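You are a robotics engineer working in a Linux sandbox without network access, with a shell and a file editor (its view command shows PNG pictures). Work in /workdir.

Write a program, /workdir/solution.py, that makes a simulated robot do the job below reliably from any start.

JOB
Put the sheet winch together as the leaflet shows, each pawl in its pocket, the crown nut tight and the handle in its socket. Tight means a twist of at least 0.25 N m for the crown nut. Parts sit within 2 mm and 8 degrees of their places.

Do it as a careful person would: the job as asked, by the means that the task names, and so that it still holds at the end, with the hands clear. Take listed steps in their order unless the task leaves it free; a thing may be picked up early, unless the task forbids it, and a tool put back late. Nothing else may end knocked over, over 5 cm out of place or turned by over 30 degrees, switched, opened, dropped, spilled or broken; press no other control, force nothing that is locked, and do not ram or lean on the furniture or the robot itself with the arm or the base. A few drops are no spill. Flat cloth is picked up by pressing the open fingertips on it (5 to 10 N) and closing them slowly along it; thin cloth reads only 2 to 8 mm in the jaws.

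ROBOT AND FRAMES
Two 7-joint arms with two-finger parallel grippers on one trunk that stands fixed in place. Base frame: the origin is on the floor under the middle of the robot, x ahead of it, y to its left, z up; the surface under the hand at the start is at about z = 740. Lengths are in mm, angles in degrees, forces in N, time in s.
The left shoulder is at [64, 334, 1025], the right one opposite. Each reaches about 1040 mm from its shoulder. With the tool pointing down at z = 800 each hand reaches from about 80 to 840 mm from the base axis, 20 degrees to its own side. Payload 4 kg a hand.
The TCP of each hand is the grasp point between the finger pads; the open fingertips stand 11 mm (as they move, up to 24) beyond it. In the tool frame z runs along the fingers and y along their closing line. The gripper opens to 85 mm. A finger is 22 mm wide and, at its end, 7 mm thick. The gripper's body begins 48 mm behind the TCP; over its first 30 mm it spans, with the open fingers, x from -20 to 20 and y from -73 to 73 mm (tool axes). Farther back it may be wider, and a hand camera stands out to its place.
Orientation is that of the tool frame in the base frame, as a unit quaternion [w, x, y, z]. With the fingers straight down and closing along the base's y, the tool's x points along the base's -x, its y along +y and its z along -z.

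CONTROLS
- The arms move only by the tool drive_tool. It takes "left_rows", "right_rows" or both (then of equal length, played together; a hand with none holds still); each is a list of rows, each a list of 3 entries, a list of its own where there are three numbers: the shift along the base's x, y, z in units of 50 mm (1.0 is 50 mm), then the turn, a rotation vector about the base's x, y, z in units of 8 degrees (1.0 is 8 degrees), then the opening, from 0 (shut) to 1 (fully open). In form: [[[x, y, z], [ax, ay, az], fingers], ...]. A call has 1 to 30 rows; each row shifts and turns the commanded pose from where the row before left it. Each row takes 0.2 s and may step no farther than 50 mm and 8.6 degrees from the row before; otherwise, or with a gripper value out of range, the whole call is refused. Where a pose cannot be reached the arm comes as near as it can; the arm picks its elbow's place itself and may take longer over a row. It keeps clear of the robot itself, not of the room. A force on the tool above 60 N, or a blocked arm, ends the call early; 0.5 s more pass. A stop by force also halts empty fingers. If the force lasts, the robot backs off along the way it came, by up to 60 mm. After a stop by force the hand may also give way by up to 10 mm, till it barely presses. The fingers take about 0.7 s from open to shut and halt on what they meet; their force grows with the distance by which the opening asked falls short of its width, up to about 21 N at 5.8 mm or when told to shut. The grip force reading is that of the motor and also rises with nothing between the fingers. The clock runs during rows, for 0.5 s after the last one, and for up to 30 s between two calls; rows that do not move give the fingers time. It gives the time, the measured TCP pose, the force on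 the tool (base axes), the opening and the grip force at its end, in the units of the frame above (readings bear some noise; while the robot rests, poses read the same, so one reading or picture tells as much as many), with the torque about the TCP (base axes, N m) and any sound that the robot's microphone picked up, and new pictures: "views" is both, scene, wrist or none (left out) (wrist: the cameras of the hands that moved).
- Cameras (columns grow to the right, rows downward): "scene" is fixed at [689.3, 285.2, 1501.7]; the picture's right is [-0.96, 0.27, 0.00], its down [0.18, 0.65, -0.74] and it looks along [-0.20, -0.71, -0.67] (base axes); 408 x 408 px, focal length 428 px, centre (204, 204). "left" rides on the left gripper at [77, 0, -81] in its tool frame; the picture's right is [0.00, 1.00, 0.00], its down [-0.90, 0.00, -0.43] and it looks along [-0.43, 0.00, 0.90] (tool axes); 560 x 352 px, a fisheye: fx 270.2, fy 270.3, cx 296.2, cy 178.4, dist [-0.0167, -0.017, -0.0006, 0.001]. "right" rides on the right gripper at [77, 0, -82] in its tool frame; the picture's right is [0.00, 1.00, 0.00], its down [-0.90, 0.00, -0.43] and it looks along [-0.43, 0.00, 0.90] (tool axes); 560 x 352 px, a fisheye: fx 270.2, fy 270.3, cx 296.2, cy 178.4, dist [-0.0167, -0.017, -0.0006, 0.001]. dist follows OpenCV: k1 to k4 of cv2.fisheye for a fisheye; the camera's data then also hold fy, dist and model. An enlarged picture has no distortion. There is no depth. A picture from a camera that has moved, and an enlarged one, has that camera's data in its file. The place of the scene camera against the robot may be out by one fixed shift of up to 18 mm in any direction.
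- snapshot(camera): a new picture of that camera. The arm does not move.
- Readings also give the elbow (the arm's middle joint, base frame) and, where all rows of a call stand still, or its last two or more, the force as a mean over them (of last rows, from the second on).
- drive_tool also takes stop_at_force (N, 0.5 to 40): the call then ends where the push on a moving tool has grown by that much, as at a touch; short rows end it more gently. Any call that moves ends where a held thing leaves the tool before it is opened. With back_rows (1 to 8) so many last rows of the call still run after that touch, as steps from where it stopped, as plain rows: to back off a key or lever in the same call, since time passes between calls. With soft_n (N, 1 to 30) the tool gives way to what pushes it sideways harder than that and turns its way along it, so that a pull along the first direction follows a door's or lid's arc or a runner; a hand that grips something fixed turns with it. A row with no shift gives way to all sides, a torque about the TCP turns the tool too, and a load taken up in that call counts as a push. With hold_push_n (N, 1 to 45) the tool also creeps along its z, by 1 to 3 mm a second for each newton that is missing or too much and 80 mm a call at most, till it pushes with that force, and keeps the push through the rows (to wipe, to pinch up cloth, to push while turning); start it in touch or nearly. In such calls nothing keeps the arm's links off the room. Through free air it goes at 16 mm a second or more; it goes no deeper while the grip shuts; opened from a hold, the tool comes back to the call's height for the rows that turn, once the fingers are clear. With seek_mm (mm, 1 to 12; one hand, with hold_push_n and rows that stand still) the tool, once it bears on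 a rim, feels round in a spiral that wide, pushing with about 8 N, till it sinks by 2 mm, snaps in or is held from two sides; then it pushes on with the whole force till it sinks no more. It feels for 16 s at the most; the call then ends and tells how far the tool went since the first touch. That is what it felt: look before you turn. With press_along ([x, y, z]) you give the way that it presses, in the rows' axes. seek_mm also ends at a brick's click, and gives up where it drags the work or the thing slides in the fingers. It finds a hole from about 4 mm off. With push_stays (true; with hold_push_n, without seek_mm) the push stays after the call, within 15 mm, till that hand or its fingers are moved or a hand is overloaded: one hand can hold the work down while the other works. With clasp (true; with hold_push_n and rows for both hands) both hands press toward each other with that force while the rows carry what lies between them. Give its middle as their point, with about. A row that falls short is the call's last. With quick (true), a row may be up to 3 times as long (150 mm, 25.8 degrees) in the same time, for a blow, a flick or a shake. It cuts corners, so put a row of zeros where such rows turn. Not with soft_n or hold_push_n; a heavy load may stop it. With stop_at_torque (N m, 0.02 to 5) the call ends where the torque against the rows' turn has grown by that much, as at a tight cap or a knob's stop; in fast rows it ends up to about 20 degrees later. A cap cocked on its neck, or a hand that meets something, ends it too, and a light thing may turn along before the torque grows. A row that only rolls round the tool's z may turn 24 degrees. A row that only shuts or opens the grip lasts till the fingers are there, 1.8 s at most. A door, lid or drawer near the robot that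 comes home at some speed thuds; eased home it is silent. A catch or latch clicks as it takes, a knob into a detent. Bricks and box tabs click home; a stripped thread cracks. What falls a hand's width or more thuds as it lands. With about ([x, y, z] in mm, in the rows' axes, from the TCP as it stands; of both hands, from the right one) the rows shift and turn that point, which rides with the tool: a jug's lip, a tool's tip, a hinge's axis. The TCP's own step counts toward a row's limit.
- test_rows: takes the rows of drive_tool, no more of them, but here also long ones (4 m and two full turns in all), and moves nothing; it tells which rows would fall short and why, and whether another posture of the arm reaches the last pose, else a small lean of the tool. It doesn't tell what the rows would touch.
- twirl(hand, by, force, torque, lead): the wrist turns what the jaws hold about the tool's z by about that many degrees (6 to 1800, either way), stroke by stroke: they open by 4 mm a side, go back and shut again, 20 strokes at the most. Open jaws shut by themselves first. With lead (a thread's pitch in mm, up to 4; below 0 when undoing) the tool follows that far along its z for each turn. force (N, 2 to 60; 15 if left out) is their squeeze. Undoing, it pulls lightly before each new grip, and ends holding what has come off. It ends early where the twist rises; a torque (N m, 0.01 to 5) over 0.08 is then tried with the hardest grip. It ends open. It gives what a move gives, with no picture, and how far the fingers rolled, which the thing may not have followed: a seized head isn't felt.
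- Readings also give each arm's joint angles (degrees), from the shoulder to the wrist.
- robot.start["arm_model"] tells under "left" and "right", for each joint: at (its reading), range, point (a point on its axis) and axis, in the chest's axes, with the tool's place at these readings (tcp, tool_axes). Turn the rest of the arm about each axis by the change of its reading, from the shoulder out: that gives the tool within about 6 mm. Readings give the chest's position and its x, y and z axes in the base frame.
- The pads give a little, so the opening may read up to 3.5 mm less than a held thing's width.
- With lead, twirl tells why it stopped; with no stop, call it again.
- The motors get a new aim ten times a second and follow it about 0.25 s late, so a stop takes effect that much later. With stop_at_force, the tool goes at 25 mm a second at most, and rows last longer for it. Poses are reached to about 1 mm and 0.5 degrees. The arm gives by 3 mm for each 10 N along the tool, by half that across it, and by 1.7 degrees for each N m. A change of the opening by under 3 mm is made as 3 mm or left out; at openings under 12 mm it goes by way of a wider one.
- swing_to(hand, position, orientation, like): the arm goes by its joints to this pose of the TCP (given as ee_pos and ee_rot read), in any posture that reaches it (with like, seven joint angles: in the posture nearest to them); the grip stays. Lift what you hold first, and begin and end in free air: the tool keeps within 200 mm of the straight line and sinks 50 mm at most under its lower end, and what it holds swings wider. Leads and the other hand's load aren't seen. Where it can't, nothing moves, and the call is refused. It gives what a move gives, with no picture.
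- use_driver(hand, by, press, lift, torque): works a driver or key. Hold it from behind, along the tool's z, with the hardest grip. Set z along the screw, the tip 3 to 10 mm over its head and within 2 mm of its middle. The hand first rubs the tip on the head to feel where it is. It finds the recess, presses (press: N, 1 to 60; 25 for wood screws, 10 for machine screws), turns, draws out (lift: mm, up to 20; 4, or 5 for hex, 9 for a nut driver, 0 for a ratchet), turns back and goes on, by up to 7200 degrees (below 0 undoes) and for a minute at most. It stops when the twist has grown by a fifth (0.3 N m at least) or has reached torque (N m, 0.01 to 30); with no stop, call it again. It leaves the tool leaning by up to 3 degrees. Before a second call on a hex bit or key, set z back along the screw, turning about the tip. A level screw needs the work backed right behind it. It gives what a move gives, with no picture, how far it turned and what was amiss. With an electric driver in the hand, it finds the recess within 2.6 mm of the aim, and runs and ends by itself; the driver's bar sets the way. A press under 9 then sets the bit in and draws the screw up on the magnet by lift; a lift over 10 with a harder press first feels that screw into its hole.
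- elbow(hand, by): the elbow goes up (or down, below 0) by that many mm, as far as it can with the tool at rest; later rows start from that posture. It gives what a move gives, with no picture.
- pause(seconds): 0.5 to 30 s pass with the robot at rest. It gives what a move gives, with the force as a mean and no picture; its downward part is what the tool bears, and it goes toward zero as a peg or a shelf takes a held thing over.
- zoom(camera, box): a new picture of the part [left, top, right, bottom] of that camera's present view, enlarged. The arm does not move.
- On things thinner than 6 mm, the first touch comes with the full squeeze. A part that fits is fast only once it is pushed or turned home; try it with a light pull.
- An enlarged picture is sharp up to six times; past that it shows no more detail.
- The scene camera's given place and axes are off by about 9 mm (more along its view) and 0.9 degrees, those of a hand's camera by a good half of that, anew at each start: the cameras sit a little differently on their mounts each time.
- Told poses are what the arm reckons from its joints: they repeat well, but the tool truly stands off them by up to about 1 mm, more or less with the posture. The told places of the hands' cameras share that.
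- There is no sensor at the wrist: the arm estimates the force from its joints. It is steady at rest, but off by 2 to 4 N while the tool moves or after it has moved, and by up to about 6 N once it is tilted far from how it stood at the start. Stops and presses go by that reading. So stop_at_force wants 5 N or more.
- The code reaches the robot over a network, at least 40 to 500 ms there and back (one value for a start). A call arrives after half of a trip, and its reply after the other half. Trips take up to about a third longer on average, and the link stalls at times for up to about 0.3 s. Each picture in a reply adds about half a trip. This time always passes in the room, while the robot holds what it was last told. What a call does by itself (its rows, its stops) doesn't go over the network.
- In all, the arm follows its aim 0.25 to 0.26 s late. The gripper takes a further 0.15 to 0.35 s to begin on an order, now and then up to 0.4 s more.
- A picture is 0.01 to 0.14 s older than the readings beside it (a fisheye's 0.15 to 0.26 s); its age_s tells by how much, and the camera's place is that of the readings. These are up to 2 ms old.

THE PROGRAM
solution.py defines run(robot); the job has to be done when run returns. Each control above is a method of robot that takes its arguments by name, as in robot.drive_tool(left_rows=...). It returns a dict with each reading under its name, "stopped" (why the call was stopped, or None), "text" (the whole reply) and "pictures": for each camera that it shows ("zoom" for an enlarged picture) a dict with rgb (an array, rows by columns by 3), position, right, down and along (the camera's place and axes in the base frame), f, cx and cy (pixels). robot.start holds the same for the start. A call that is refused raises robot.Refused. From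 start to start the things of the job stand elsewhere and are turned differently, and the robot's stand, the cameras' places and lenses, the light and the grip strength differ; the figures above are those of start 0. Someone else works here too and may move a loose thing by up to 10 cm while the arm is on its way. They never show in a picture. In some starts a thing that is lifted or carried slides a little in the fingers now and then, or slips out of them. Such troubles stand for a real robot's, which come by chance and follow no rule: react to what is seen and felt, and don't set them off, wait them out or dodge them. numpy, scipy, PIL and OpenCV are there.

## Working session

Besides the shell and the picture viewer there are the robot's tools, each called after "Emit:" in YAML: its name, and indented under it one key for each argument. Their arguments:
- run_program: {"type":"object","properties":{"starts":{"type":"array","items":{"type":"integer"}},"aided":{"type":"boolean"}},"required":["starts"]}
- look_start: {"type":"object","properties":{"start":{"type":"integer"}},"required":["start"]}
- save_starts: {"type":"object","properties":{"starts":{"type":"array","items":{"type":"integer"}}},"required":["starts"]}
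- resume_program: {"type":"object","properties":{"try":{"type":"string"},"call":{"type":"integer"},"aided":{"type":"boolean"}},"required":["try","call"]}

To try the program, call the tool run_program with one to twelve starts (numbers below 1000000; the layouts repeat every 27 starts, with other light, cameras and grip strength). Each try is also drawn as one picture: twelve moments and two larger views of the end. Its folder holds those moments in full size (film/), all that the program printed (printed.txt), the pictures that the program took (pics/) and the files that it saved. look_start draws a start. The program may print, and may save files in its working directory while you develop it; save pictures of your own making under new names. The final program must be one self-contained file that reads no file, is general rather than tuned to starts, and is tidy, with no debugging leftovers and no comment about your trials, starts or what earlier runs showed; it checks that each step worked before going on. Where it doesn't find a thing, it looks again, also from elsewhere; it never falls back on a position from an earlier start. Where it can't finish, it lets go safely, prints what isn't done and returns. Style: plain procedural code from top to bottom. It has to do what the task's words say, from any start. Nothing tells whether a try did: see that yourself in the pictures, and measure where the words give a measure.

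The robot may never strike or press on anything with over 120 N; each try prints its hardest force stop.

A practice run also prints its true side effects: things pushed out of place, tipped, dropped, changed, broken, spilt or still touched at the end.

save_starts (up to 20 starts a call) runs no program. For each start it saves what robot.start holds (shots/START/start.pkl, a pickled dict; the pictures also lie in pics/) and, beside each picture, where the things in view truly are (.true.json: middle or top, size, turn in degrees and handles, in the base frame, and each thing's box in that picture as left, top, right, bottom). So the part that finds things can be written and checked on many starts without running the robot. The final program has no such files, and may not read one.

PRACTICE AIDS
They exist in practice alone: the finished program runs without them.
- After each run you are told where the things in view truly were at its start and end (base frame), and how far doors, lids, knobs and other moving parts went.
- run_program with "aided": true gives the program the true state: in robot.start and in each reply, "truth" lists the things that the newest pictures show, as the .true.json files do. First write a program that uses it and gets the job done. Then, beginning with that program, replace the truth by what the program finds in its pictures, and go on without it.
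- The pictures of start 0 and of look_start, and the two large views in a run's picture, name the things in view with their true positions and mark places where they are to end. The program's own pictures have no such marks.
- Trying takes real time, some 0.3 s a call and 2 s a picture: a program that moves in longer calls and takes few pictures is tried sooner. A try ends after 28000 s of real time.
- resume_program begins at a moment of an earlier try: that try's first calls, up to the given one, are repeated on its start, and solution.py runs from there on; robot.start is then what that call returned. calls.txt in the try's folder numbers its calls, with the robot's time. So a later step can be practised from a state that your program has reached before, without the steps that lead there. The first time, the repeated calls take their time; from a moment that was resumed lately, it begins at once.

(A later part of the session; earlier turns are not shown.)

```bash
cd /workdir; cat dev/s1_shapes.py dev/s2_kinds.py
```

```text
import itertools
from contextlib import suppress
from functools import lru_cache
from types import SimpleNamespace

import cv2
import numpy as np
from numpy.lib.stride_tricks import sliding_window_view
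from scipy.linalg import null_space
from scipy.optimize import least_squares
from scipy.sparse import csr_matrix
from scipy.spatial import ConvexHull, cKDTree
from scipy.spatial.transform import Rotation

X, Y, Z = np.eye(3)


# ---------------------------------------------------------------- poses

def unit(v):
    return v / np.maximum(np.linalg.norm(v, axis=-1, keepdims=True), 1e-12)


def turn(vector):
    """Rotation matrix of a rotation vector in degrees."""
    return Rotation.from_rotvec(vector, degrees=True).as_matrix()


def turn_vector(matrix):
    return Rotation.from_matrix(matrix).as_rotvec(degrees=True)


def turn_between(a, b):
    """Rotation vector of the shortest turn from direction a to direction b."""
    axis = np.cross(a, b)
    return unit(axis + 1e-9 * X) * np.degrees(np.arctan2(size(axis), np.dot(a, b)))


def angle_between(a, b):
    return np.degrees(np.arccos(np.clip(np.sum(unit(a) * unit(b), axis=-1), -1, 1)))


def bearing(v):
    return np.degrees(np.arctan2(v[..., 1], v[..., 0]))


def wrap(angle):
    return (angle + 180) % 360 - 180


def frame(place=(0, 0, 0), axes=np.eye(3)):
    """A pose as a 4 x 4 matrix, or an array of them."""
    pose = np.zeros(np.broadcast_shapes(np.shape(place)[:-1], np.shape(axes)[:-2]) + (4, 4))
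    pose[..., :3, :3], pose[..., :3, 3], pose[..., 3, 3] = axes, place, 1
    return pose


def spun(vector):
    return frame(axes=turn(vector))


def inverse(pose):
    return frame(-pose[:3, :3].T @ pose[:3, 3], pose[:3, :3].T)


def moved(pose, points):
    return np.asarray(points, float) @ pose[:3, :3].T + pose[:3, 3]


def swept(poses, points):
    """The points at each of an array of poses."""
    return points @ np.swapaxes(poses[..., :3, :3], -1, -2) + poses[..., None, :3, 3]


def size(v):
    return np.linalg.norm(v, axis=-1)


def times(amounts, direction):
    return np.multiply.outer(np.asarray(amounts, float), direction)


# ---------------------------------------------------------------- shapes
# A solid is a stack of closed rings of vertices; a shape is a list of solids.

def circle(radius, flat=None, corners=48):
    """A circle, cut off at y = -flat if that is given."""
    angle = np.arange(corners) * 2 * np.pi / corners
    outline = radius * np.c_[np.cos(angle), np.sin(angle)]
    if flat:
        cut = np.flatnonzero(outline[:, 1] < -flat + 0.04 * radius)
        half = np.sqrt(radius ** 2 - flat ** 2)
        outline[cut] = np.c_[np.linspace(-half, half, len(cut)), np.full(len(cut), -flat)]
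    return outline


def rectangle(x0, x1, y0, y1):
    return np.array([[x0, y0], [x1, y0], [x1, y1], [x0, y1]], float)


def inset(outline, by):
    along = unit(np.roll(outline, -1, 0) - outline)
    inward = np.c_[-along[:, 1], along[:, 0]]
    both = inward + np.roll(inward, 1, 0)
    return outline + by * both / np.sum(both * inward, 1, keepdims=True)


def stack(*levels):
    return np.array([np.c_[outline, np.full(len(outline), z)] for outline, z in levels])


def lathe(*profile):
    return stack(*[(circle(radius), z) for radius, z in profile])


def prism(outline, z0, z1, chamfer=0):
    middle = 0 * outline + outline.mean(0)
    if not chamfer:
        return stack((middle, z0), (outline, z0), (outline, z1), (middle, z1))
    inner = inset(outline, chamfer)
    return stack((middle, z0), (inner, z0), (outline, z0 + chamfer), (outline, z1 - chamfer), (inner, z1), (middle, z1))


def block(x0, x1, y0, y1, z0, z1, chamfer=0):
    return prism(rectangle(x0, x1, y0, y1), z0, z1, chamfer)


def tube(bore, outside, height, lead_in, chamfer):
    mouth, face = inset(bore, -lead_in), inset(outside, chamfer)
    return stack((mouth, 0), (face, 0), (outside, chamfer), (outside, height - chamfer), (face, height),
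                 (mouth, height), (bore, height - lead_in), (bore, lead_in), (mouth, 0))


def make_shape(*solids, spacing=2.5):
    """Triangles of the solids, and points along their edges with the normals of the faces on either side."""
    vertices, triangles, edges, sides = [], [], [], []
    for rings in solids:
        index = sum(map(len, vertices)) + np.arange(rings[..., 0].size).reshape(rings.shape[:2])
        after, ahead = np.roll(index, -1, 1), np.roll(rings, -1, 1)
        normal = unit(np.cross(ahead[1:] - rings[:-1], rings[1:] - ahead[:-1]))
        first = 0 if np.allclose(rings[0], rings[-1]) else 1
        vertices.append(rings.reshape(-1, 3))
        triangles += [np.stack([index[:-1], after[:-1], after[1:]], -1), np.stack([index[:-1], after[1:], index[1:]], -1)]
        edges += [np.stack([index[first:-1], after[first:-1]], -1), np.stack([index[:-1], index[1:]], -1)]
        sides += [np.stack([np.roll(normal, 1, 0), normal], -2)[first:], np.stack([np.roll(normal, 1, 1), normal], -2)]
    vertices = np.concatenate(vertices)
    triangles = vertices[np.concatenate([t.reshape(-1, 3) for t in triangles])]
    edges = np.concatenate([e.reshape(-1, 2) for e in edges])
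    sides = np.concatenate([s.reshape(-1, 2, 3) for s in sides])
    facing = np.cross(triangles[:, 1] - triangles[:, 0], triangles[:, 2] - triangles[:, 0])
    real = np.linalg.norm(facing, axis=1) > 1e-6
    span = vertices[edges[:, 1]] - vertices[edges[:, 0]]
    length = np.linalg.norm(span, axis=1)
    count = np.ceil(length / spacing - 1e-6).astype(int)
    edge = np.repeat(np.arange(len(edges)), count)
    share = (np.arange(len(edge)) - (np.cumsum(count) - count)[edge] + 0.5) / count[edge]
    middle = (vertices.min(0) + vertices.max(0)) / 2
    return SimpleNamespace(vertices=vertices, triangles=triangles[real], facing=unit(facing[real]),
                           points=vertices[edges[edge, 0]] + share[:, None] * span[edge], along=unit(span[edge]),
                           sides=sides[edge], length=length[edge] / count[edge],
                           crease=np.sum(sides[edge, 0] * sides[edge, 1], 1) < 0.88,
                           middle=middle, radius=size(vertices - middle).max(), sketches={})


def surface(shape, spacing):
    """Points all over the shape, about that far apart."""
    corners = shape.triangles
    area = size(np.cross(corners[:, 1] - corners[:, 0], corners[:, 2] - corners[:, 0])) / 2
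    corners = np.repeat(corners, np.ceil(5 * area / spacing ** 2).astype(int), 0)
    shares = np.random.default_rng(0).dirichlet(np.ones(3), len(corners))
    points = np.r_[shape.vertices, shape.points[shape.crease], np.einsum("ni,nij->nj", shares, corners)]
    return points[np.unique(np.floor(points / spacing) @ [1, 2 ** 12, 2 ** 24], return_index=True)[1]]


def hidden_by(shape, eye, points):
    """Which points lie behind the shape as seen from the eye, all in the shape's frame."""
    corners = shape.triangles - eye
    corners = corners[np.sum(corners[:, 0] * shape.facing, 1) < -1e-3]
    planes = np.cross(np.roll(corners, -1, 1), np.roll(corners, -2, 1))
    planes /= np.sum(planes[:, :1] * corners[:, :1], 2, keepdims=True)
    planes, hidden = planes.transpose(1, 0, 2).astype(np.float32), []
    for rays in np.array_split(points - eye, len(points) // 400 + 1):
        a, b, c = planes @ (rays - 0.5 * unit(rays)).T.astype(np.float32)
        hidden.append(((a >= 0) & (b >= 0) & (c >= 0) & (a + b + c > 1)).any(0))
    return np.concatenate(hidden)


def visible_edges(shape, eye):
    """Indices of the edge points that show from the eye: creases and outlines."""
    front = np.einsum("nij,nj->ni", shape.sides, eye - shape.points) > 0
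    index = np.flatnonzero((front[:, 0] != front[:, 1]) | (shape.crease & front[:, 0]))
    return index[~hidden_by(shape, eye, shape.points[index] + 0.02 * shape.sides[index].sum(1))]


def teardrop(radius, tip, tip_half):
    """The outline of a pawl or its pocket: round at -y, tapering to a blunt tip at +y."""
    points = np.r_[circle(radius, corners=24) - [0, 5], [[tip_half, tip], [-tip_half, tip]]]
    return points[ConvexHull(points).vertices]


def ring(bore, outside, height, chamfer=0.7):
    return make_shape(tube(circle(bore), circle(outside), height, chamfer, chamfer))


def jaw(bore, hub, height):
    return make_shape(lathe((bore, 0), (37.2, 0), (38, 0.8), (38, 4), (37, 5), (hub, 5), (hub, height - 1),
                            (hub - 1, height), (bore, height), (bore, 0)))


def winch_base():
    """Origin on the bench under the post; x leads away from the bench's front, the post's flat faces -y."""
    neck, pocket = circle(13.05, flat=10.25), teardrop(6.6, 12.6, 3.1) + [33.5, 0]
    solids = [block(-75, 75, -75, 75, -2, 20, 2),
              lathe((52, 20), (52, 26.8), (50.9, 27.9), (50.2, 27.9), (50.2, 32.4), (49.6, 33), (21, 33), (21, 40.4),
                    (20.4, 41), (15, 41), (15, 124.5), (14, 125.5), (0, 125.5)),
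              stack((neck, 125.5), (neck, 145), (inset(neck, 1), 146), (circle(8.4), 146), (circle(7.4), 145),
                    (circle(7.4), 125.5))]
    for quarter in range(4):
        place = spun((45 + 90 * quarter) * Z)
        solids.append(moved(place, stack((inset(pocket, -2), 33.3), (inset(pocket, -0.6), 33.02), (pocket, 32.75), (pocket, 28))))
        solids.append(moved(place, prism(circle(3.8, corners=16) + [86.3, 0], 19, 20.3)))
    return make_shape(*solids)


def feeder_arm():
    outline = circle(23)
    outline[21:28] = [[-21.17, 9], [-35, 9], [-47, 9], [-47, 0], [-47, -9], [-35, -9], [-21.17, -9]]
    leg = rectangle(-47, -41, -9, 9)
    return make_shape(tube(circle(13.35, flat=10.55), outline, 9, 0.7, 0.7), prism(leg, -26, 1.4, 0.7)[:4])


def winch_handle():
    half_round = circle(1, corners=28)[7:22]
    return make_shape(prism(np.r_[14 * half_round, [150, 0] - 11 * half_round], 0, 11, 1),
                      prism(circle(6, corners=8), -16, 1, 0.8),
                      lathe((10.7, 11), (13.4, 40), (13.4, 70), (10, 80), (0, 80)) + [150, 0, 0])


def crown_nut():
    flutes = circle(1, corners=72) * np.tile([22.3, 21.7, 21.2, 21.7], 18)[:, None]
    return make_shape(tube(circle(13.35, corners=72), flutes, 11, 0.6, 0.6))


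def winch_drum():
    return make_shape(lathe((20.95, 10), (45, 10), (45, 0), (49, 0), (49, 11), (31, 24), (29, 29.5), (29, 56), (28, 57),
                            (20.95, 57), (20.95, 10)))


def winch_spindle():
    return make_shape(lathe((0, 0), (6.2, 0), (7, 0.8), (7, 75), (9.3, 75), (10, 75.7), (10, 96.2), (9.2, 97), (6.95, 97),
                            (6.15, 96.2), (6.15, 80), (0, 80)))


def racks():
    """The two wooden racks that are screwed down beside the base, in the base's frame."""
    return make_shape(block(80, 140, 140, 400, 0, 6.5), block(91, 121, 160, 200, 6, 35), block(81, 139, 266, 284, 6, 16.5),
                      block(81, 139, 351, 369, 6, 16.5), block(100, 140, -400, -130, 0, 6.5),
                      block(100, 140, -168, -132, 6, 38.5), block(100, 140, -238, -202, 6, 27),
                      block(100, 140, -380, -360, 6, 26.5))


def slab(half, *corners):
    """A convex outline in y and z, drawn out along x."""
    corners = np.array(corners, float)
    return prism(corners[ConvexHull(corners).vertices], -half, half)[..., [2, 0, 1]]


def leaflet_stand():
    board = moved(spun(-90 * Z), slab(210, (0, 3), (4, 0.7), (156, 263.7), (152, 266)))
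    return make_shape(board, block(2, 194, -210, 210, 0, 4), spacing=5)


def finger_reach(width):
    """How far the fingertips stand beyond the TCP at an opening."""
    return np.sqrt(57.5 ** 2 - (width / 2 - 5.7) ** 2) - 33


def hand_solids(width):
    """The hand's convex pieces at an opening, from the tip of the finger on the +y side back to the wrist."""
    side, tip = width / 2, finger_reach(width)
    return [block(-11, 11, side, side + 8, tip - 37.5, tip), block(-7.5, 7.5, side + 8, side + 14, tip - 37.5, tip - 6),
            slab(14, (side + 1, tip - 37.5), (side + 16, tip - 32), (side + 31, tip - 47), (side + 31, tip - 58),
                 (side / 2 + 5, tip - 58)),
            slab(19.5, (side / 2 + 5, tip - 58), (side + 31, tip - 58), (68, -65), (68, -92), (7, -84)),
            block(-14, 14, -42, 42, -100, -50),
            prism(circle(38, corners=12), -150, -95), block(-55, -30, -16, 16, -121, -84),
            block(60, 99, -15, 15, -118, -82), block(30, 60, -15, 15, -125, -98), block(35, 80, -46, 46, -172, -138),
            prism(circle(50, corners=8), -250, -150), prism(circle(64, corners=8), -360, -250)]


@lru_cache(maxsize=None)
def gripper(width):
    """The shape of the fingers at an opening, and points all over the hand."""
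    solids = hand_solids(width)
    solids = [moved(spun(180 * Z), solid) for solid in solids[:4]] + solids
    return SimpleNamespace(shape=make_shape(*solids[:9]), points=surface(make_shape(*solids), 12))


@lru_cache(maxsize=None)
def hand_space(width, opening, back, with_sight=False):
    """The planes round each piece of the hand as it comes in from that far back and shuts from the opening to the
    width, and if asked round the camera's line of sight. Gaps count for less farther back."""
    spaces, sight = [], [stack((rectangle(73, 81, -4, 4), -81), (rectangle(8, 16, -4, 4), 5))] * with_sight
    cautions = (1, 1, 1.2, 1.4, 1.4, 2, 2, 2.5, 2.5, 4, 5, 8, 1)
    for shut, wide, caution in zip(hand_solids(width) + sight, hand_solids(opening) + sight, cautions):
        planes = ConvexHull(np.vstack([*shut, *wide, *wide - back * Z])).equations
        spaces.append((np.unique(planes.round(3), axis=0) / caution).astype(np.float32))
    return spaces


def gap(spaces, points):
    """How far points (tool frame) stay outside the hand's space."""
    points = np.array([points[:, 0], abs(points[:, 1]), points[:, 2], np.ones(len(points))], np.float32)
    return np.min([(planes @ points).max(0) for planes in spaces], axis=0)


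# ---------------------------------------------------------------- the parts

def sphere(count):
    """Directions spread evenly all round."""
    height, angle = 1 - 2 * np.arange(count) / (count - 1), np.arange(count) * np.pi * (3 - np.sqrt(5))
    return np.c_[np.sqrt(1 - height ** 2)[:, None] * np.c_[np.cos(angle), np.sin(angle)], height]


SIDES = sphere(400)
SIDE_TREE = cKDTree(SIDES)


def distinct(directions, twins, apart):
    kept = []
    for direction in directions:
        if not kept or angle_between((twins[:, :3, :3] @ direction)[:, None], np.array(kept)).min() > apart:
            kept.append(direction)
    return np.array(kept)


def make_kind(name, shape, grips=(), turns=1, flips=False, lift=0.0, spacing=2, leeway=0.0):
    """A kind of thing. Its twins are the moves that leave it looking the same, its rests the directions in it that
    can point up when it lies on a level top."""
    twins = spun(times(np.arange(turns) * 360 / turns, Z))
    if flips:
        twins = np.r_[twins, twins @ frame(2 * shape.middle[2] * Z, turn(180 * Y))]
    volumes = np.linalg.det(shape.triangles)
    weight = volumes @ shape.triangles.sum(1) / 4 / volumes.sum()
    hull = ConvexHull(shape.vertices - weight)
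    downs, heights = hull.equations[:, :3], -hull.equations[:, 3]
    order = np.argsort(heights + downs[:, 2] / 100)
    steady = ((downs * heights[:, None]) @ downs.T < heights + 1e-4).all(1)
    return SimpleNamespace(name=name, shape=shape, grips=grips, twins=twins, round=turns > 4, lift=lift, weight=weight,
                           hull=shape.vertices[hull.vertices], rests=distinct(-downs[order[steady[order]]], twins, 25),
                           skin=surface(shape, spacing), leeway=leeway, misses=[])


def toppled(kind, ups):
    """What points up in the end, if the kind is let go on a level top with each of these directions up."""
    for _ in range(50):
        near = unit(ups[:, None] + 0.04 * sphere(40))
        ups = near[np.arange(len(ups)), (near @ (kind.hull - kind.weight).T).min(2).argmax(1)]
    return ups


def grip(point, line, width, contact, exact=True, cost=0.0):
    """A place for the pads: the point between them, their closing line, the width there, and the stretch (a vector)
    along which they can touch. Only an exact grip will do for fitting the part."""
    return SimpleNamespace(point=np.array(point, float), line=line, width=float(width), contact=contact, exact=exact,
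                           cost=cost, grasps=None)


def make_kinds():
    def across(width, low, high, cost=0.0):
        return grip((low + high) / 2 * Z, Y, width, (high - low) * Z, cost=cost)

    def plain_ring(name, shape, **options):
        width, _, height = np.ptp(shape.vertices, axis=0)
        return make_kind(name, shape, [across(width, 0, height)], 24, True, **options)

    pawl = make_shape(prism(teardrop(6, 12, 2.5), 0, 15, 0.8), spacing=1.5)
    pawl_grips = [grip([0, 0.5, 7.5], Y, 23, 15 * Z), grip([0, -5, 7.5], X, 12, 15 * Z, False),
                  grip([0, -1, 7.5], Z, 15, 10 * X, False)]
    for angle in (-11, 11, -33, 33, -52, 52, -71, 71):
        line = turn(angle * Z) @ Y
        ends = pawl.vertices[np.argsort(pawl.vertices @ line)[[0, -1]]]
        pawl_grips.append(grip([*ends.mean(0)[:2], 7.5], line, np.ptp(ends @ line), 15 * Z, False, 6 * (abs(angle) > 20)))
    feeder_grips = [grip(4.5 * Z, turn(angle * Z) @ Y, 46, 9 * Z) for angle in (0, -25, 25, -48, 48)]
    feeder_grips += [grip([-35, 0, 4.5], Y, 18, 9 * Z, cost=1), grip([-12, 0, 4.5], X, 70, 9 * Z, cost=1),
                     grip([-24, 0, 4.5], Z, 9, 18 * Y, False), grip([0, 18, 4.5], Z, 9, 9 * Y, False),
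                     grip([0, -17, 4.5], Z, 9, 11 * Y, False)]
    handle_grips = [grip([x, 0, 5.5], line, width, contact, cost=abs(x - 78) / 12) for x in (50, 65, 78, 92, 110)
                    for line, width, contact in ((Y, 28 - x / 25, 11 * Z), (Z, 11, 22 * Y))]
    kinds = [make_kind("base", winch_base(), turns=4),
             make_kind("racks", racks()),
             make_kind("leaflet", leaflet_stand(), spacing=6),
             make_kind("pawl", pawl, pawl_grips, flips=True),
             make_kind("spindle", winch_spindle(), [across(20, 75, 97)], 8, lift=8, leeway=0.05),
             plain_ring("thrust washer", ring(15.35, 25.5, 4), lift=17),
             plain_ring("roller bearing", ring(16.1, 20.5, 22, 0.6), leeway=0.06),
             plain_ring("bearing spacer", ring(15.35, 19.5, 10)),
             make_kind("drum", winch_drum(), [across(58, 30, 57), grip([0, 46.5, 4], Y, 5, 8 * Z, False)], 24),
             make_kind("wide-bore jaw", jaw(20.95, 26, 16), [across(52, 5, 16), across(76, 0, 5, 2)], 24),
             plain_ring("stripper ring", ring(26.35, 29.8, 10.5)),
             make_kind("crown jaw", jaw(15.35, 25, 14), [across(50, 5, 14), across(76, 0, 5, 2)], 24),
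             plain_ring("nylon washer", ring(15.35, 24, 3.8), lift=17),
             make_kind("feeder arm", feeder_arm(), feeder_grips),
             plain_ring("crown nut", crown_nut()),
             make_kind("handle", winch_handle(), handle_grips)]
    return {kind.name: kind for kind in kinds}


def resting(kind, ups, yaws):
    """Poses with each of these directions up, at each yaw: the middle over the origin, the lowest point at z = 0."""
    axes = np.array([turn(yaw * Z) @ turn(turn_between(up, Z)) for up in ups
                     for yaw in yaws[:1 if kind.round and abs(up[2]) > 0.999 else None]])
    place = -axes @ kind.shape.middle
    place[:, 2] = -(axes[:, 2] @ kind.hull.T).min(1)
    return frame(place, axes)


def middle_of(thing):
    return moved(thing.pose, thing.kind.shape.middle)


def located(job, *left_out):
    return [thing for thing in job.things if thing.pose is not None and not any(thing is other for other in left_out)]


def loose(job, *left_out):
    return [thing for thing in located(job, *left_out) if not thing.fixed]


def lose(thing):
    thing.last, thing.pose = middle_of(thing), None


def cloud(things):
    """Points all over these things."""
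    return np.concatenate([moved(thing.pose, thing.kind.skin) for thing in things] + [np.zeros((1, 3))])


def covers_of(job, *left_out):
    return [(thing.kind.shape, thing.pose) for thing in located(job, *left_out)]
```

```bash
cd /workdir; cat dev/s3_edges.py dev/s4_search.py
```

```text
# ---------------------------------------------------------------- fitting shapes to the edges in pictures

LOOSE = (20, 20, 20, 20, 20, 20)


def camera_pose(picture):
    axes = np.c_[picture["right"], picture["down"], picture["along"]]
    return frame(picture["position"], Rotation.from_matrix(axes).as_matrix())


def make_view(pictures):
    """One view out of enlarged pictures taken from one place. Its energy is the structure tensor (xx, xy, yy)
    without smooth shading, in quarters of the grain's, and zero where no picture reaches."""
    pose, pictures = camera_pose(pictures[-1]), sorted(pictures, key=lambda picture: picture["f"])
    f = pictures[len(pictures) // 2]["f"]
    spans = np.array([([[0, 0], p["rgb"].shape[1::-1]] - np.array([p["cx"], p["cy"]])) * f / p["f"] for p in pictures])
    corner = spans[:, 0].min(0)
    width, height = np.round(spans[:, 1].max(0) - corner).astype(int)
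    view = SimpleNamespace(pose=pose, f=f, centre=-corner - 0.5, seen=np.zeros((height, width), np.uint8),
                           energy=np.zeros((height, width, 3), np.int16), covers=[])
    view.rgb = np.zeros((height, width, 3), np.uint8)  # DEV
    for picture, span in zip(pictures, spans - corner):
        (left, top), (right, bottom), scale = *np.round(span).astype(int), f / picture["f"]
        warp = np.c_[scale * np.eye(2), span[0] - [left, top] + (scale - 1) / 2]
        warped = cv2.warpAffine(np.ascontiguousarray(picture["rgb"], np.uint8), warp, (right - left, bottom - top),
                                flags=cv2.INTER_CUBIC, borderMode=cv2.BORDER_REPLICATE)
        smooth = cv2.GaussianBlur(np.sqrt(warped.astype(np.float32) + 20), (0, 0), 1.0)
        gx, gy = cv2.Scharr(smooth, -1, 1, 0)[3:-3, 3:-3], cv2.Scharr(smooth, -1, 0, 1)[3:-3, 3:-3]
        tensor = cv2.merge([cv2.transform(a * b, np.ones((1, 3))) for a, b in ((gx, gx), (gx, gy), (gy, gy))])
        steepness = np.sqrt(tensor[..., 0] + tensor[..., 2]) + 1e-3
        grain = max(float(np.percentile(steepness[::3, ::3], 20)), 0.55)
        shading = cv2.erode(cv2.blur(steepness, (3, 3)), np.ones((7, 7), np.uint8))
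        power = 4 * np.square(np.maximum(steepness - shading, 0) / grain)
        tensor *= (power / (1 + power / 32000) / steepness ** 2)[..., None]
        inside = np.s_[top + 3:bottom - 3, left + 3:right - 3]
        view.energy[inside], view.seen[inside] = np.round(tensor), 1
        if len(pictures) == 1: view.rgb[inside] = warped[3:-3, 3:-3]  # DEV
    return view


def project(view, points):
    local = moved(inverse(view.pose), points)
    return local[..., :2] / np.maximum(local[..., 2:], 1) * view.f + view.centre


def pick_pixels(image, pixels):
    column, row = np.moveaxis(np.clip(np.round(pixels), 0, np.array(image.shape[1::-1]) - 1).astype(int), -1, 0)
    return image[row, column]


def sample(image, pixels):
    pixels = pixels.astype(np.float32)
    return cv2.remap(image, pixels[..., 0], pixels[..., 1], cv2.INTER_LINEAR, borderMode=cv2.BORDER_REPLICATE)


def in_sight(eye, points, covers):
    """Which points none of the covers (shape and pose) hides from the eye."""
    clear = np.ones(len(points), bool)
    for shape, pose in covers:
        local_eye, local = moved(inverse(pose), eye), moved(inverse(pose), points)
        bounds = (np.array([shape.vertices.min(0), shape.vertices.max(0)])[:, None] - local_eye) / (local - local_eye + 1e-9)
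        near = clear & (bounds.min(0).max(1) < np.minimum(bounds.max(0).min(1), 0.998))
        if near.any():
            clear[near] = ~hidden_by(shape, local_eye, local[near])
    return clear


def showing(view, shape, pose, covers):
    """Indices of the shape's edge points that the view shows."""
    index = visible_edges(shape, moved(inverse(pose), view.pose[:3, 3]))
    index = index[pick_pixels(view.seen, project(view, moved(pose, shape.points[index]))) > 0]
    return index[in_sight(view.pose[:3, 3], moved(pose, shape.points[index]), covers + view.covers)]


def match_edges(view, points, along, reach):
    """For model edge points: the direction in which each is measured, the way to the best edge in the picture
    (mm), that edge's strength (0 to 1), and the size of a pixel there."""
    local, pixels = moved(inverse(view.pose), points), project(view, points)
    pixel = np.maximum(local[:, 2:], 20) / view.f
    normal = unit(project(view, points + 0.1 * along) - pixels)[:, ::-1] * [1, -1]
    span = int(1.6 * reach / np.median(pixel) + 3)
    steps = np.arange(-span, span + 1)
    energy = sample(view.energy, pixels[:, None] + steps[:, None] * normal[:, None]) / 4
    nx, ny = normal[:, :1], normal[:, 1:]
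    across = np.maximum(energy[..., 0] * nx * nx + 2 * energy[..., 1] * nx * ny + energy[..., 2] * ny * ny, 0)
    askew = np.sqrt(np.maximum(energy[..., 0] + energy[..., 2] - across, 0))[:, 1:-1]
    across = np.sqrt(across)
    before, here, after = across[:, :-2], across[:, 1:-1], across[:, 2:]
    peak = (here >= before) & (here > after)
    offset = (steps[1:-1] + 0.5 * peak * (after - before) / np.maximum(2 * here - before - after, 1e-6)) * pixel
    strength = np.maximum(here - 2 * askew - 1.5, 0) * peak
    strength = strength / (strength + 3)
    best = np.arange(len(points)), np.argmax(strength * np.exp(-(offset / np.maximum(reach, pixel)) ** 2), 1)
    direction = np.c_[normal, -np.sum(normal * local[:, :2], 1) / local[:, 2]] @ view.pose[:3, :3].T
    return direction, np.where(strength[best] > 0, offset[best], 0), strength[best], pixel[:, 0]


def refine(shape, pose, views, covers, reach, slack=LOOSE):
    """Fit a shape to the views, from up to reach mm off. Slack is how far it is likely to be from the given pose,
    along and about the base's axes. Gives the pose and a score: the share of its edges that were found,
    among those of the headings that did worst."""
    middle, shift, axes = moved(pose, shape.middle), np.zeros(3), np.eye(3)
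    margin = [shape.radius * view.f / size(middle - view.pose[:3, 3]) for view in views]
    views = [view for view, extra in zip(views, margin)
             if (abs(project(view, middle) - np.array(view.seen.shape[::-1]) / 2) < np.array(view.seen.shape[::-1]) / 2 + extra).all()]
    fitted = pose
    for step, reach in enumerate(np.geomspace(reach, 0.4, int(4 + 3 * np.log(reach / 0.4)))):
        if step % 3 == 0:
            shown = [(view, index) for view in views for index in [showing(view, shape, fitted, covers)] if len(index)]
        if not shown:
            return pose, 0.0
        matches = []
        for view, index in shown:
            points, along = moved(fitted, shape.points[index]), shape.along[index] @ fitted[:3, :3].T
            length = shape.length[index] * size(np.cross(along, unit(points - view.pose[:3, 3])))
            matches.append((points, length, *match_edges(view, points, along, reach)))
        points, length, direction, offset, strength, pixel = map(np.concatenate, zip(*matches))
        blur = np.maximum(reach, pixel)
        weight = length * strength / (1 + (1.5 * offset / blur) ** 2) / (4 * blur ** 2)
        slope = np.c_[direction, np.radians(np.cross(points - middle - shift, direction))]
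        prior = 1 / np.square(slack)
        change = np.linalg.solve(slope.T @ (slope * weight[:, None]) + np.diag(prior),
                                 slope.T @ (weight * offset) - prior * np.r_[shift, turn_vector(axes)])
        shift, axes = shift + change[:3], turn(change[3:]) @ axes
        fitted = frame(middle + shift - axes @ middle, axes) @ pose
    found = length * strength * np.exp(-((offset - slope @ change) / (0.5 + pixel)) ** 2)
    across = direction @ null_space([sum(unit(view.pose[:3, 3] - middle) for view, _ in shown)])
    facing = (unit(across) @ circle(1, corners=12)[:6].T) ** 4
    return fitted, np.sort(found @ facing / (length @ facing + min(shape.radius / 3, 18)))[:2].mean()


def distance_between(shape, first, second):
    """How far the farthest bit of a shape moves from one pose to another."""
    return size(moved(first, shape.vertices) - moved(second, shape.vertices)).max()


def best_fit(shape, pose, views, covers, reach, slack, tries, trust=0.0):
    """Like refine, but begun afresh a number of times from near the best fit so far. With trust, each mm away from
    the given pose counts that much against a fit, and every other try begins there."""
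    def merit(fit):
        return fit[1] - trust * distance_between(shape, pose, fit[0])

    chance = np.random.default_rng(0)
    best = refine(shape, pose, views, covers, reach, slack)
    for attempt in range(tries):
        start = pose if trust and attempt % 2 == 0 else best[0]
        jolt, middle = chance.uniform(0.15, 1) * reach * bool(attempt or not trust), moved(start, shape.middle)
        axes = turn(np.minimum(40 * jolt / shape.radius, np.divide(slack[3:], 3)) * chance.normal(size=3))
        shift = 0.4 * chance.normal(size=3) + 0.7 * chance.normal() * unit(views[0].pose[:3, 3] - middle)
        start = frame(middle + shift * np.minimum(jolt, slack[:3]) - axes @ middle, axes) @ start
        best = max(best, refine(shape, start, views, covers, max(jolt, 1.2), slack), key=merit)
    return best


# ---------------------------------------------------------------- searching for things

BINS = 8
FOUND = 0.27


def sketch(shape, side):
    """An even sample of the edges that show from one of the sides: points and their directions."""
    if side not in shape.sketches:
        index = visible_edges(shape, shape.middle + 2000 * SIDES[side] + 0.1)
        length = np.cumsum(shape.length[index] * size(np.cross(shape.along[index], SIDES[side])))
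        index = index[np.searchsorted(length, (np.arange(120) + 0.5) / 120 * length[-1])]
        shape.sketches[side] = shape.points[index], shape.along[index]
    return shape.sketches[side]


def blank_out(view, shape, pose, edges_only=False, stroke=5):
    """Take what a known thing accounts for out of the view, so that it is not mistaken for another."""
    outlines = shape.triangles
    if edges_only:
        index = visible_edges(shape, moved(inverse(pose), view.pose[:3, 3]))
        outlines = shape.points[index, None] + (shape.along * shape.length[:, None])[index, None] * [[-0.5], [0.5]]
    outlines = moved(pose, outlines)
    outlines = np.round(project(view, outlines[(moved(inverse(view.pose), outlines)[..., 2] > 2).all(1)])).astype(np.int32)
    mask = cv2.polylines(np.zeros_like(view.seen), list(outlines), True, 1, stroke)
    for outline in [] if edges_only else outlines:
        cv2.fillConvexPoly(mask, outline, 1)
    view.energy[mask > 0] = 0


def trace_edges(view):
    """The edges in a view: the slant of the ray to each, its heading on a level plane, and its strength."""
    xx, xy, yy = cv2.split(view.energy)
    power, angle = cv2.cartToPolar((xx - yy) / np.float32(4), xy / np.float32(2))
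    gx, gy = cv2.polarToCart(np.minimum(np.sqrt(power), 500), angle / 2)
    row, column = np.nonzero(cv2.Canny((gx * 20).astype(np.int16), (gy * 20).astype(np.int16), 40, 70, L2gradient=True))
    rays = np.c_[(np.c_[column, row] - view.centre) / view.f, np.ones(len(row))] @ view.pose[:3, :3].T
    tangents = np.c_[gy[row, column], -gx[row, column]] @ view.pose[:3, :2].T
    slant = rays[:, :2] / np.maximum(-rays[:, 2:], 1e-3)
    order = np.argsort(slant[:, 0])
    power = power[row, column][order]
    return slant[order], bearing(np.cross(Z, np.cross(rays, tangents)))[order], power / (power + 30)


def edge_maps(edges, eye, middle, cell, half):
    """Edges cast on the level plane round the middle, as one blurred map for each heading, less the clutter."""
    slant, heading, strength = edges
    drop = eye[2] - middle[2]
    near = slice(*np.searchsorted(slant[:, 0], (middle[0] - eye[0] + np.array([-half, half]) * cell) / drop))
    cells = np.round((eye[:2] - middle[:2] + slant[near] * drop) / cell).astype(int)
    inside = abs(cells[:, 1]) <= half
    cells, heading, strength = cells[inside] + half, heading[near][inside] * BINS / 180, strength[near][inside]
    maps = np.zeros((2 * half + 1, 2 * half + 1, BINS), np.float32)
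    for step in (-1, 0, 1):
        nearest = np.round(heading).astype(int) + step
        np.add.at(maps, (cells[:, 0], cells[:, 1], nearest % BINS), strength * np.exp(-(heading - nearest) ** 2))
    return maps


def rough_poses(kind, attitudes, sights, area, level, cell, tile=100):
    """Slide the kind in each attitude over an area (points), tile by tile. Gives the best scores with their poses."""
    height = np.median(swept(attitudes, kind.shape.points[kind.shape.crease][::20])[..., 2])
    reach, templates, peaks = int(tile / 2 / cell) + 1, {}, []
    for place in np.unique(np.round(area[:, :2] / tile), axis=0) * tile:
        middle, total, count = np.r_[place, level + height], 0, 0.7
        ground = middle + cell * np.dstack([*np.mgrid[-reach:reach + 1, -reach:reach + 1], np.zeros((2 * reach + 1,) * 2)])
        for view, edges in sights:
            eye = view.pose[:3, 3] - middle
            side, distance = SIDE_TREE.query(unit(eye))[1], 1.3 ** round(np.log(size(eye)) / np.log(1.3))
            seen = pick_pixels(view.seen, project(view, ground)).ravel()
            if SIDES[side, 2] < 0.4 or seen.mean() < 0.2:
                continue
            if (side, distance) not in templates:
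                templates[side, distance] = template(kind.shape, frame(-height * Z) @ attitudes, distance * SIDES[side], cell)
            weights, cells, margin = templates[side, distance]
            maps = edge_maps(edges, view.pose[:3, 3], middle, cell, reach + margin)
            maps = np.tanh(cv2.GaussianBlur(maps, (0, 0), 0.8) * (3 * size(eye) / view.f / cell))
            maps = (maps - cv2.blur(maps, (9, 9)).mean(2, keepdims=True)).astype(np.float32).transpose(2, 0, 1).copy()
            windows = sliding_window_view(maps, ground.shape[:2], axis=(1, 2))
            total = total + np.hstack([weights @ windows[(*cells, row)] for row in range(len(ground))]) * seen
            count = count + seen
        if np.ndim(total):
            score = (total.max(0) / count).reshape(ground.shape[:2])
            for index in np.flatnonzero((score >= cv2.dilate(score, np.ones((9, 9)))) & (score > 0.1)):
                pose = frame(ground.reshape(-1, 3)[index] - height * Z) @ attitudes[total[:, index].argmax()]
                peaks.append((score.flat[index], pose))
    return peaks


def template(shape, attitudes, eye, cell):
    """For each attitude, the weights of the cells (heading, x, y) on z = 0 that its edges cover, seen from the eye."""
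    sides = SIDE_TREE.query(unit(eye) @ attitudes[:, :3, :3])[1]
    points, along = np.swapaxes([sketch(shape, side) for side in sides], 0, 1)
    cast, ahead = (eye - rays * eye[2] / rays[..., 2:] for rays in (swept(attitudes, p) - eye for p in (points, points + along)))
    x, y, _ = np.moveaxis(np.round(cast / cell).clip(-80, 80).astype(int), -1, 0)
    heading = np.round(bearing(ahead - cast) * BINS / 180).astype(int) % BINS
    margin = max(abs(x).max(), abs(y).max())
    layout = (BINS, 2 * margin + 1, 2 * margin + 1)
    used, column = np.unique(np.ravel_multi_index((heading, x + margin, y + margin), layout).ravel(), return_inverse=True)
    rarity = 1 / (5 + np.take_along_axis((heading[..., None] == np.arange(BINS)).sum(1), heading, 1))
    rarity /= rarity.sum(1, keepdims=True)
    weights = csr_matrix((rarity.ravel(), (np.arange(x.size) // x.shape[1], column)), dtype=np.float32)
    return weights, np.unravel_index(used, layout), margin


def best_apart(kind, peaks, count):
    """The poses of the best peaks that lie apart from each other."""
    poses = []
    for _, pose in sorted(peaks, key=lambda peak: -peak[0]):
        middle = moved(pose, kind.shape.middle)
        if len(poses) < count and all(size(middle - moved(other, kind.shape.middle)) > kind.shape.radius / 3 for other in poses):
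            poses.append(pose)
    return poses


def candidates(job, kind, sights, area, effort):
    """Likely poses: at rest where the kind usually lies (effort 0), on top of something (1), or leaning anyhow (2)."""
    def best_of(attitudes, spots):
        peaks = [peak for level in levels for peak in rough_poses(kind, attitudes, sights, spots, level, cell)]
        return best_apart(kind, [peak for peak in peaks if over_bench(job, moved(peak[1], kind.weight))], 15)

    cell, yaws = float(np.clip(kind.shape.radius / 12, 1.5, 6)), job.heading + np.arange(0, 360, 12)
    levels = job.table + (np.arange(0, 40, 3 * cell) if effort else np.array([kind.lift]))
    if kind.name == "leaflet":
        return best_of(resting(kind, [Z], job.heading + np.arange(-30, 31, 2)), area)
    poses = best_of(resting(kind, [Z] if kind.round and not effort else kind.rests, yaws), area)
    if effort < 2 or not poses:
        return poses
    leaning = resting(kind, distinct(SIDES, kind.twins, 11), yaws)
    return best_of(leaning[swept(leaning, kind.shape.middle[None])[:, 0, 2] < 65],
                   swept(np.array(poses[:8]), kind.shape.middle[None])[:, 0])


def over_bench(job, point):
    ahead, aside, _ = moved(inverse(job.base.pose), point)
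    return ahead > -200 and abs(aside) < 600


def least_score(kind, pose):
    """The score that a find needs: less after searches in vain, more where a hand has come away empty."""
    return FOUND - kind.leeway + 0.07 * sum(size(moved(pose, kind.shape.middle) - miss) < 10 for miss in kind.misses)


def distance_to(things, kind, pose):
    """How near a thing of this kind at this pose comes to the things, up to 60 mm."""
    points = cloud(things)
    points = points[size(points - moved(pose, kind.shape.middle)) < kind.shape.radius + 60]
    return cKDTree(moved(pose, kind.skin)).query(points, distance_upper_bound=60)[0].min(initial=60)


def plausible(job, kind, pose, views):
    """Whether a thing could lie like that: not sunk in the bench, not high up in the air and not inside another."""
    points, height = moved(pose, kind.skin[::len(kind.skin) // 150]), moved(pose, kind.hull)[:, 2].min() - job.table
    return (height > -6 and (height < 20 or distance_to(located(job), kind, pose) < 5)
            and any(in_sight(view.pose[:3, 3], points, covers_of(job)).mean() > 0.35 for view in views))


def likely_fits(job, kind, views, sights, area, effort):
    """Candidates fitted to the views, without those that score low or stray from the way they were taken to lie."""
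    for guess in candidates(job, kind, sights, area, effort):
        pose, score = best_fit(kind.shape, guess, views, covers_of(job), min(kind.shape.radius / 7, 10), LOOSE, effort)
        rise = moved(pose, kind.shape.middle)[2] - moved(guess, kind.shape.middle)[2]
        DEBUG("fit", kind, pose, score, effort)  # DEV
        if (score > least_score(kind, pose) + 0.06 * bool(effort) and plausible(job, kind, pose, views)
                and angle_between(pose[2, :3], guess[2, :3]) < (10, 20, 40)[effort]
                and (effort or abs(rise) < 2 + kind.shape.radius / 40)):
            yield score, kind, pose


def close_fit(job, thing, pose, views, tries):
    """The thing's pose and its score. Lying at rest on the bench is preferred, the more so if it has nothing to lean on.
    A pawl looks much the same end for end, so both ways are tried."""
    kind, covers, fits = thing.kind, covers_of(job, thing), []
    pose, score = best_fit(kind.shape, pose, views, covers, 2 + kind.shape.radius / 40, LOOSE, tries)
    rests = (kind.rests @ kind.twins[:, :3, :3]).reshape(-1, 3) @ pose[:3, :3].T
    for yaw in (0, 180) if kind.name == "pawl" else (0,):
        axes = turn(yaw * Z) @ turn(turn_between(rests[rests[:, 2].argmax()], Z)) @ pose[:3, :3]
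        place = moved(pose, kind.shape.middle) - axes @ kind.shape.middle
        lying = frame(np.r_[place[:2], job.table - (kind.hull @ axes[2]).min()], axes)
        if yaw == 0 and distance_between(kind.shape, lying, pose) > 9:
            return pose, score
        fits.append(best_fit(kind.shape, lying, views, covers, 2.5, (5, 5, 0.1, 0.1, 0.1, 10), 4))
    lying, merit = max(fits, key=lambda fit: fit[1])
    alone = kind.name == "pawl" and distance_to(located(job, thing), kind, pose) > 4
    return (lying, max(merit, score)) if merit > (0.6 if alone else 0.85) * score else (pose, score)


def search(job, views, area, most_effort):
    """Find the things whose places are not known. Plain little ones come late: they resemble pieces of the others."""
    for view in views:
        for cover in view.covers:
            blank_out(view, *cover, stroke=25)
        for thing in located(job):
            blank_out(view, thing.kind.shape, thing.pose, thing.kind.name in ("base", "racks"))
    groups = {"leaflet": "leaflet", "thrust washer": "washers", "nylon washer": "washers", "pawl": "pawls"}
    for group, effort in (("leaflet", 0), ("others", 0), ("washers", 0), ("others", 1), ("others", 2), ("washers", 1),
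                          ("washers", 2), *[("pawls", effort) for effort in range(most_effort + 1)]):
        lost = [thing for thing in job.things if thing.pose is None and groups.get(thing.kind.name, "others") == group]
        sights = [(view, trace_edges(view)) for view in views if lost]
        fits = [fit for kind in {thing.kind.name: thing.kind for thing in lost}.values()
                for fit in likely_fits(job, kind, views, sights, area, effort)]
        for score, kind, pose in sorted(fits, key=lambda fit: -fit[0]):
            thing = next((thing for thing in lost if thing.kind is kind and thing.pose is None), None)
            if thing and refine(kind.shape, pose, views, covers_of(job), 0.5)[1] > max(least_score(kind, pose), 0.7 * score):
                thing.pose, score = close_fit(job, thing, pose, views, 6)
                DEBUG("found", kind, thing.pose, score, effort)  # DEV
                for view in views:
                    blank_out(view, kind.shape, thing.pose)
```

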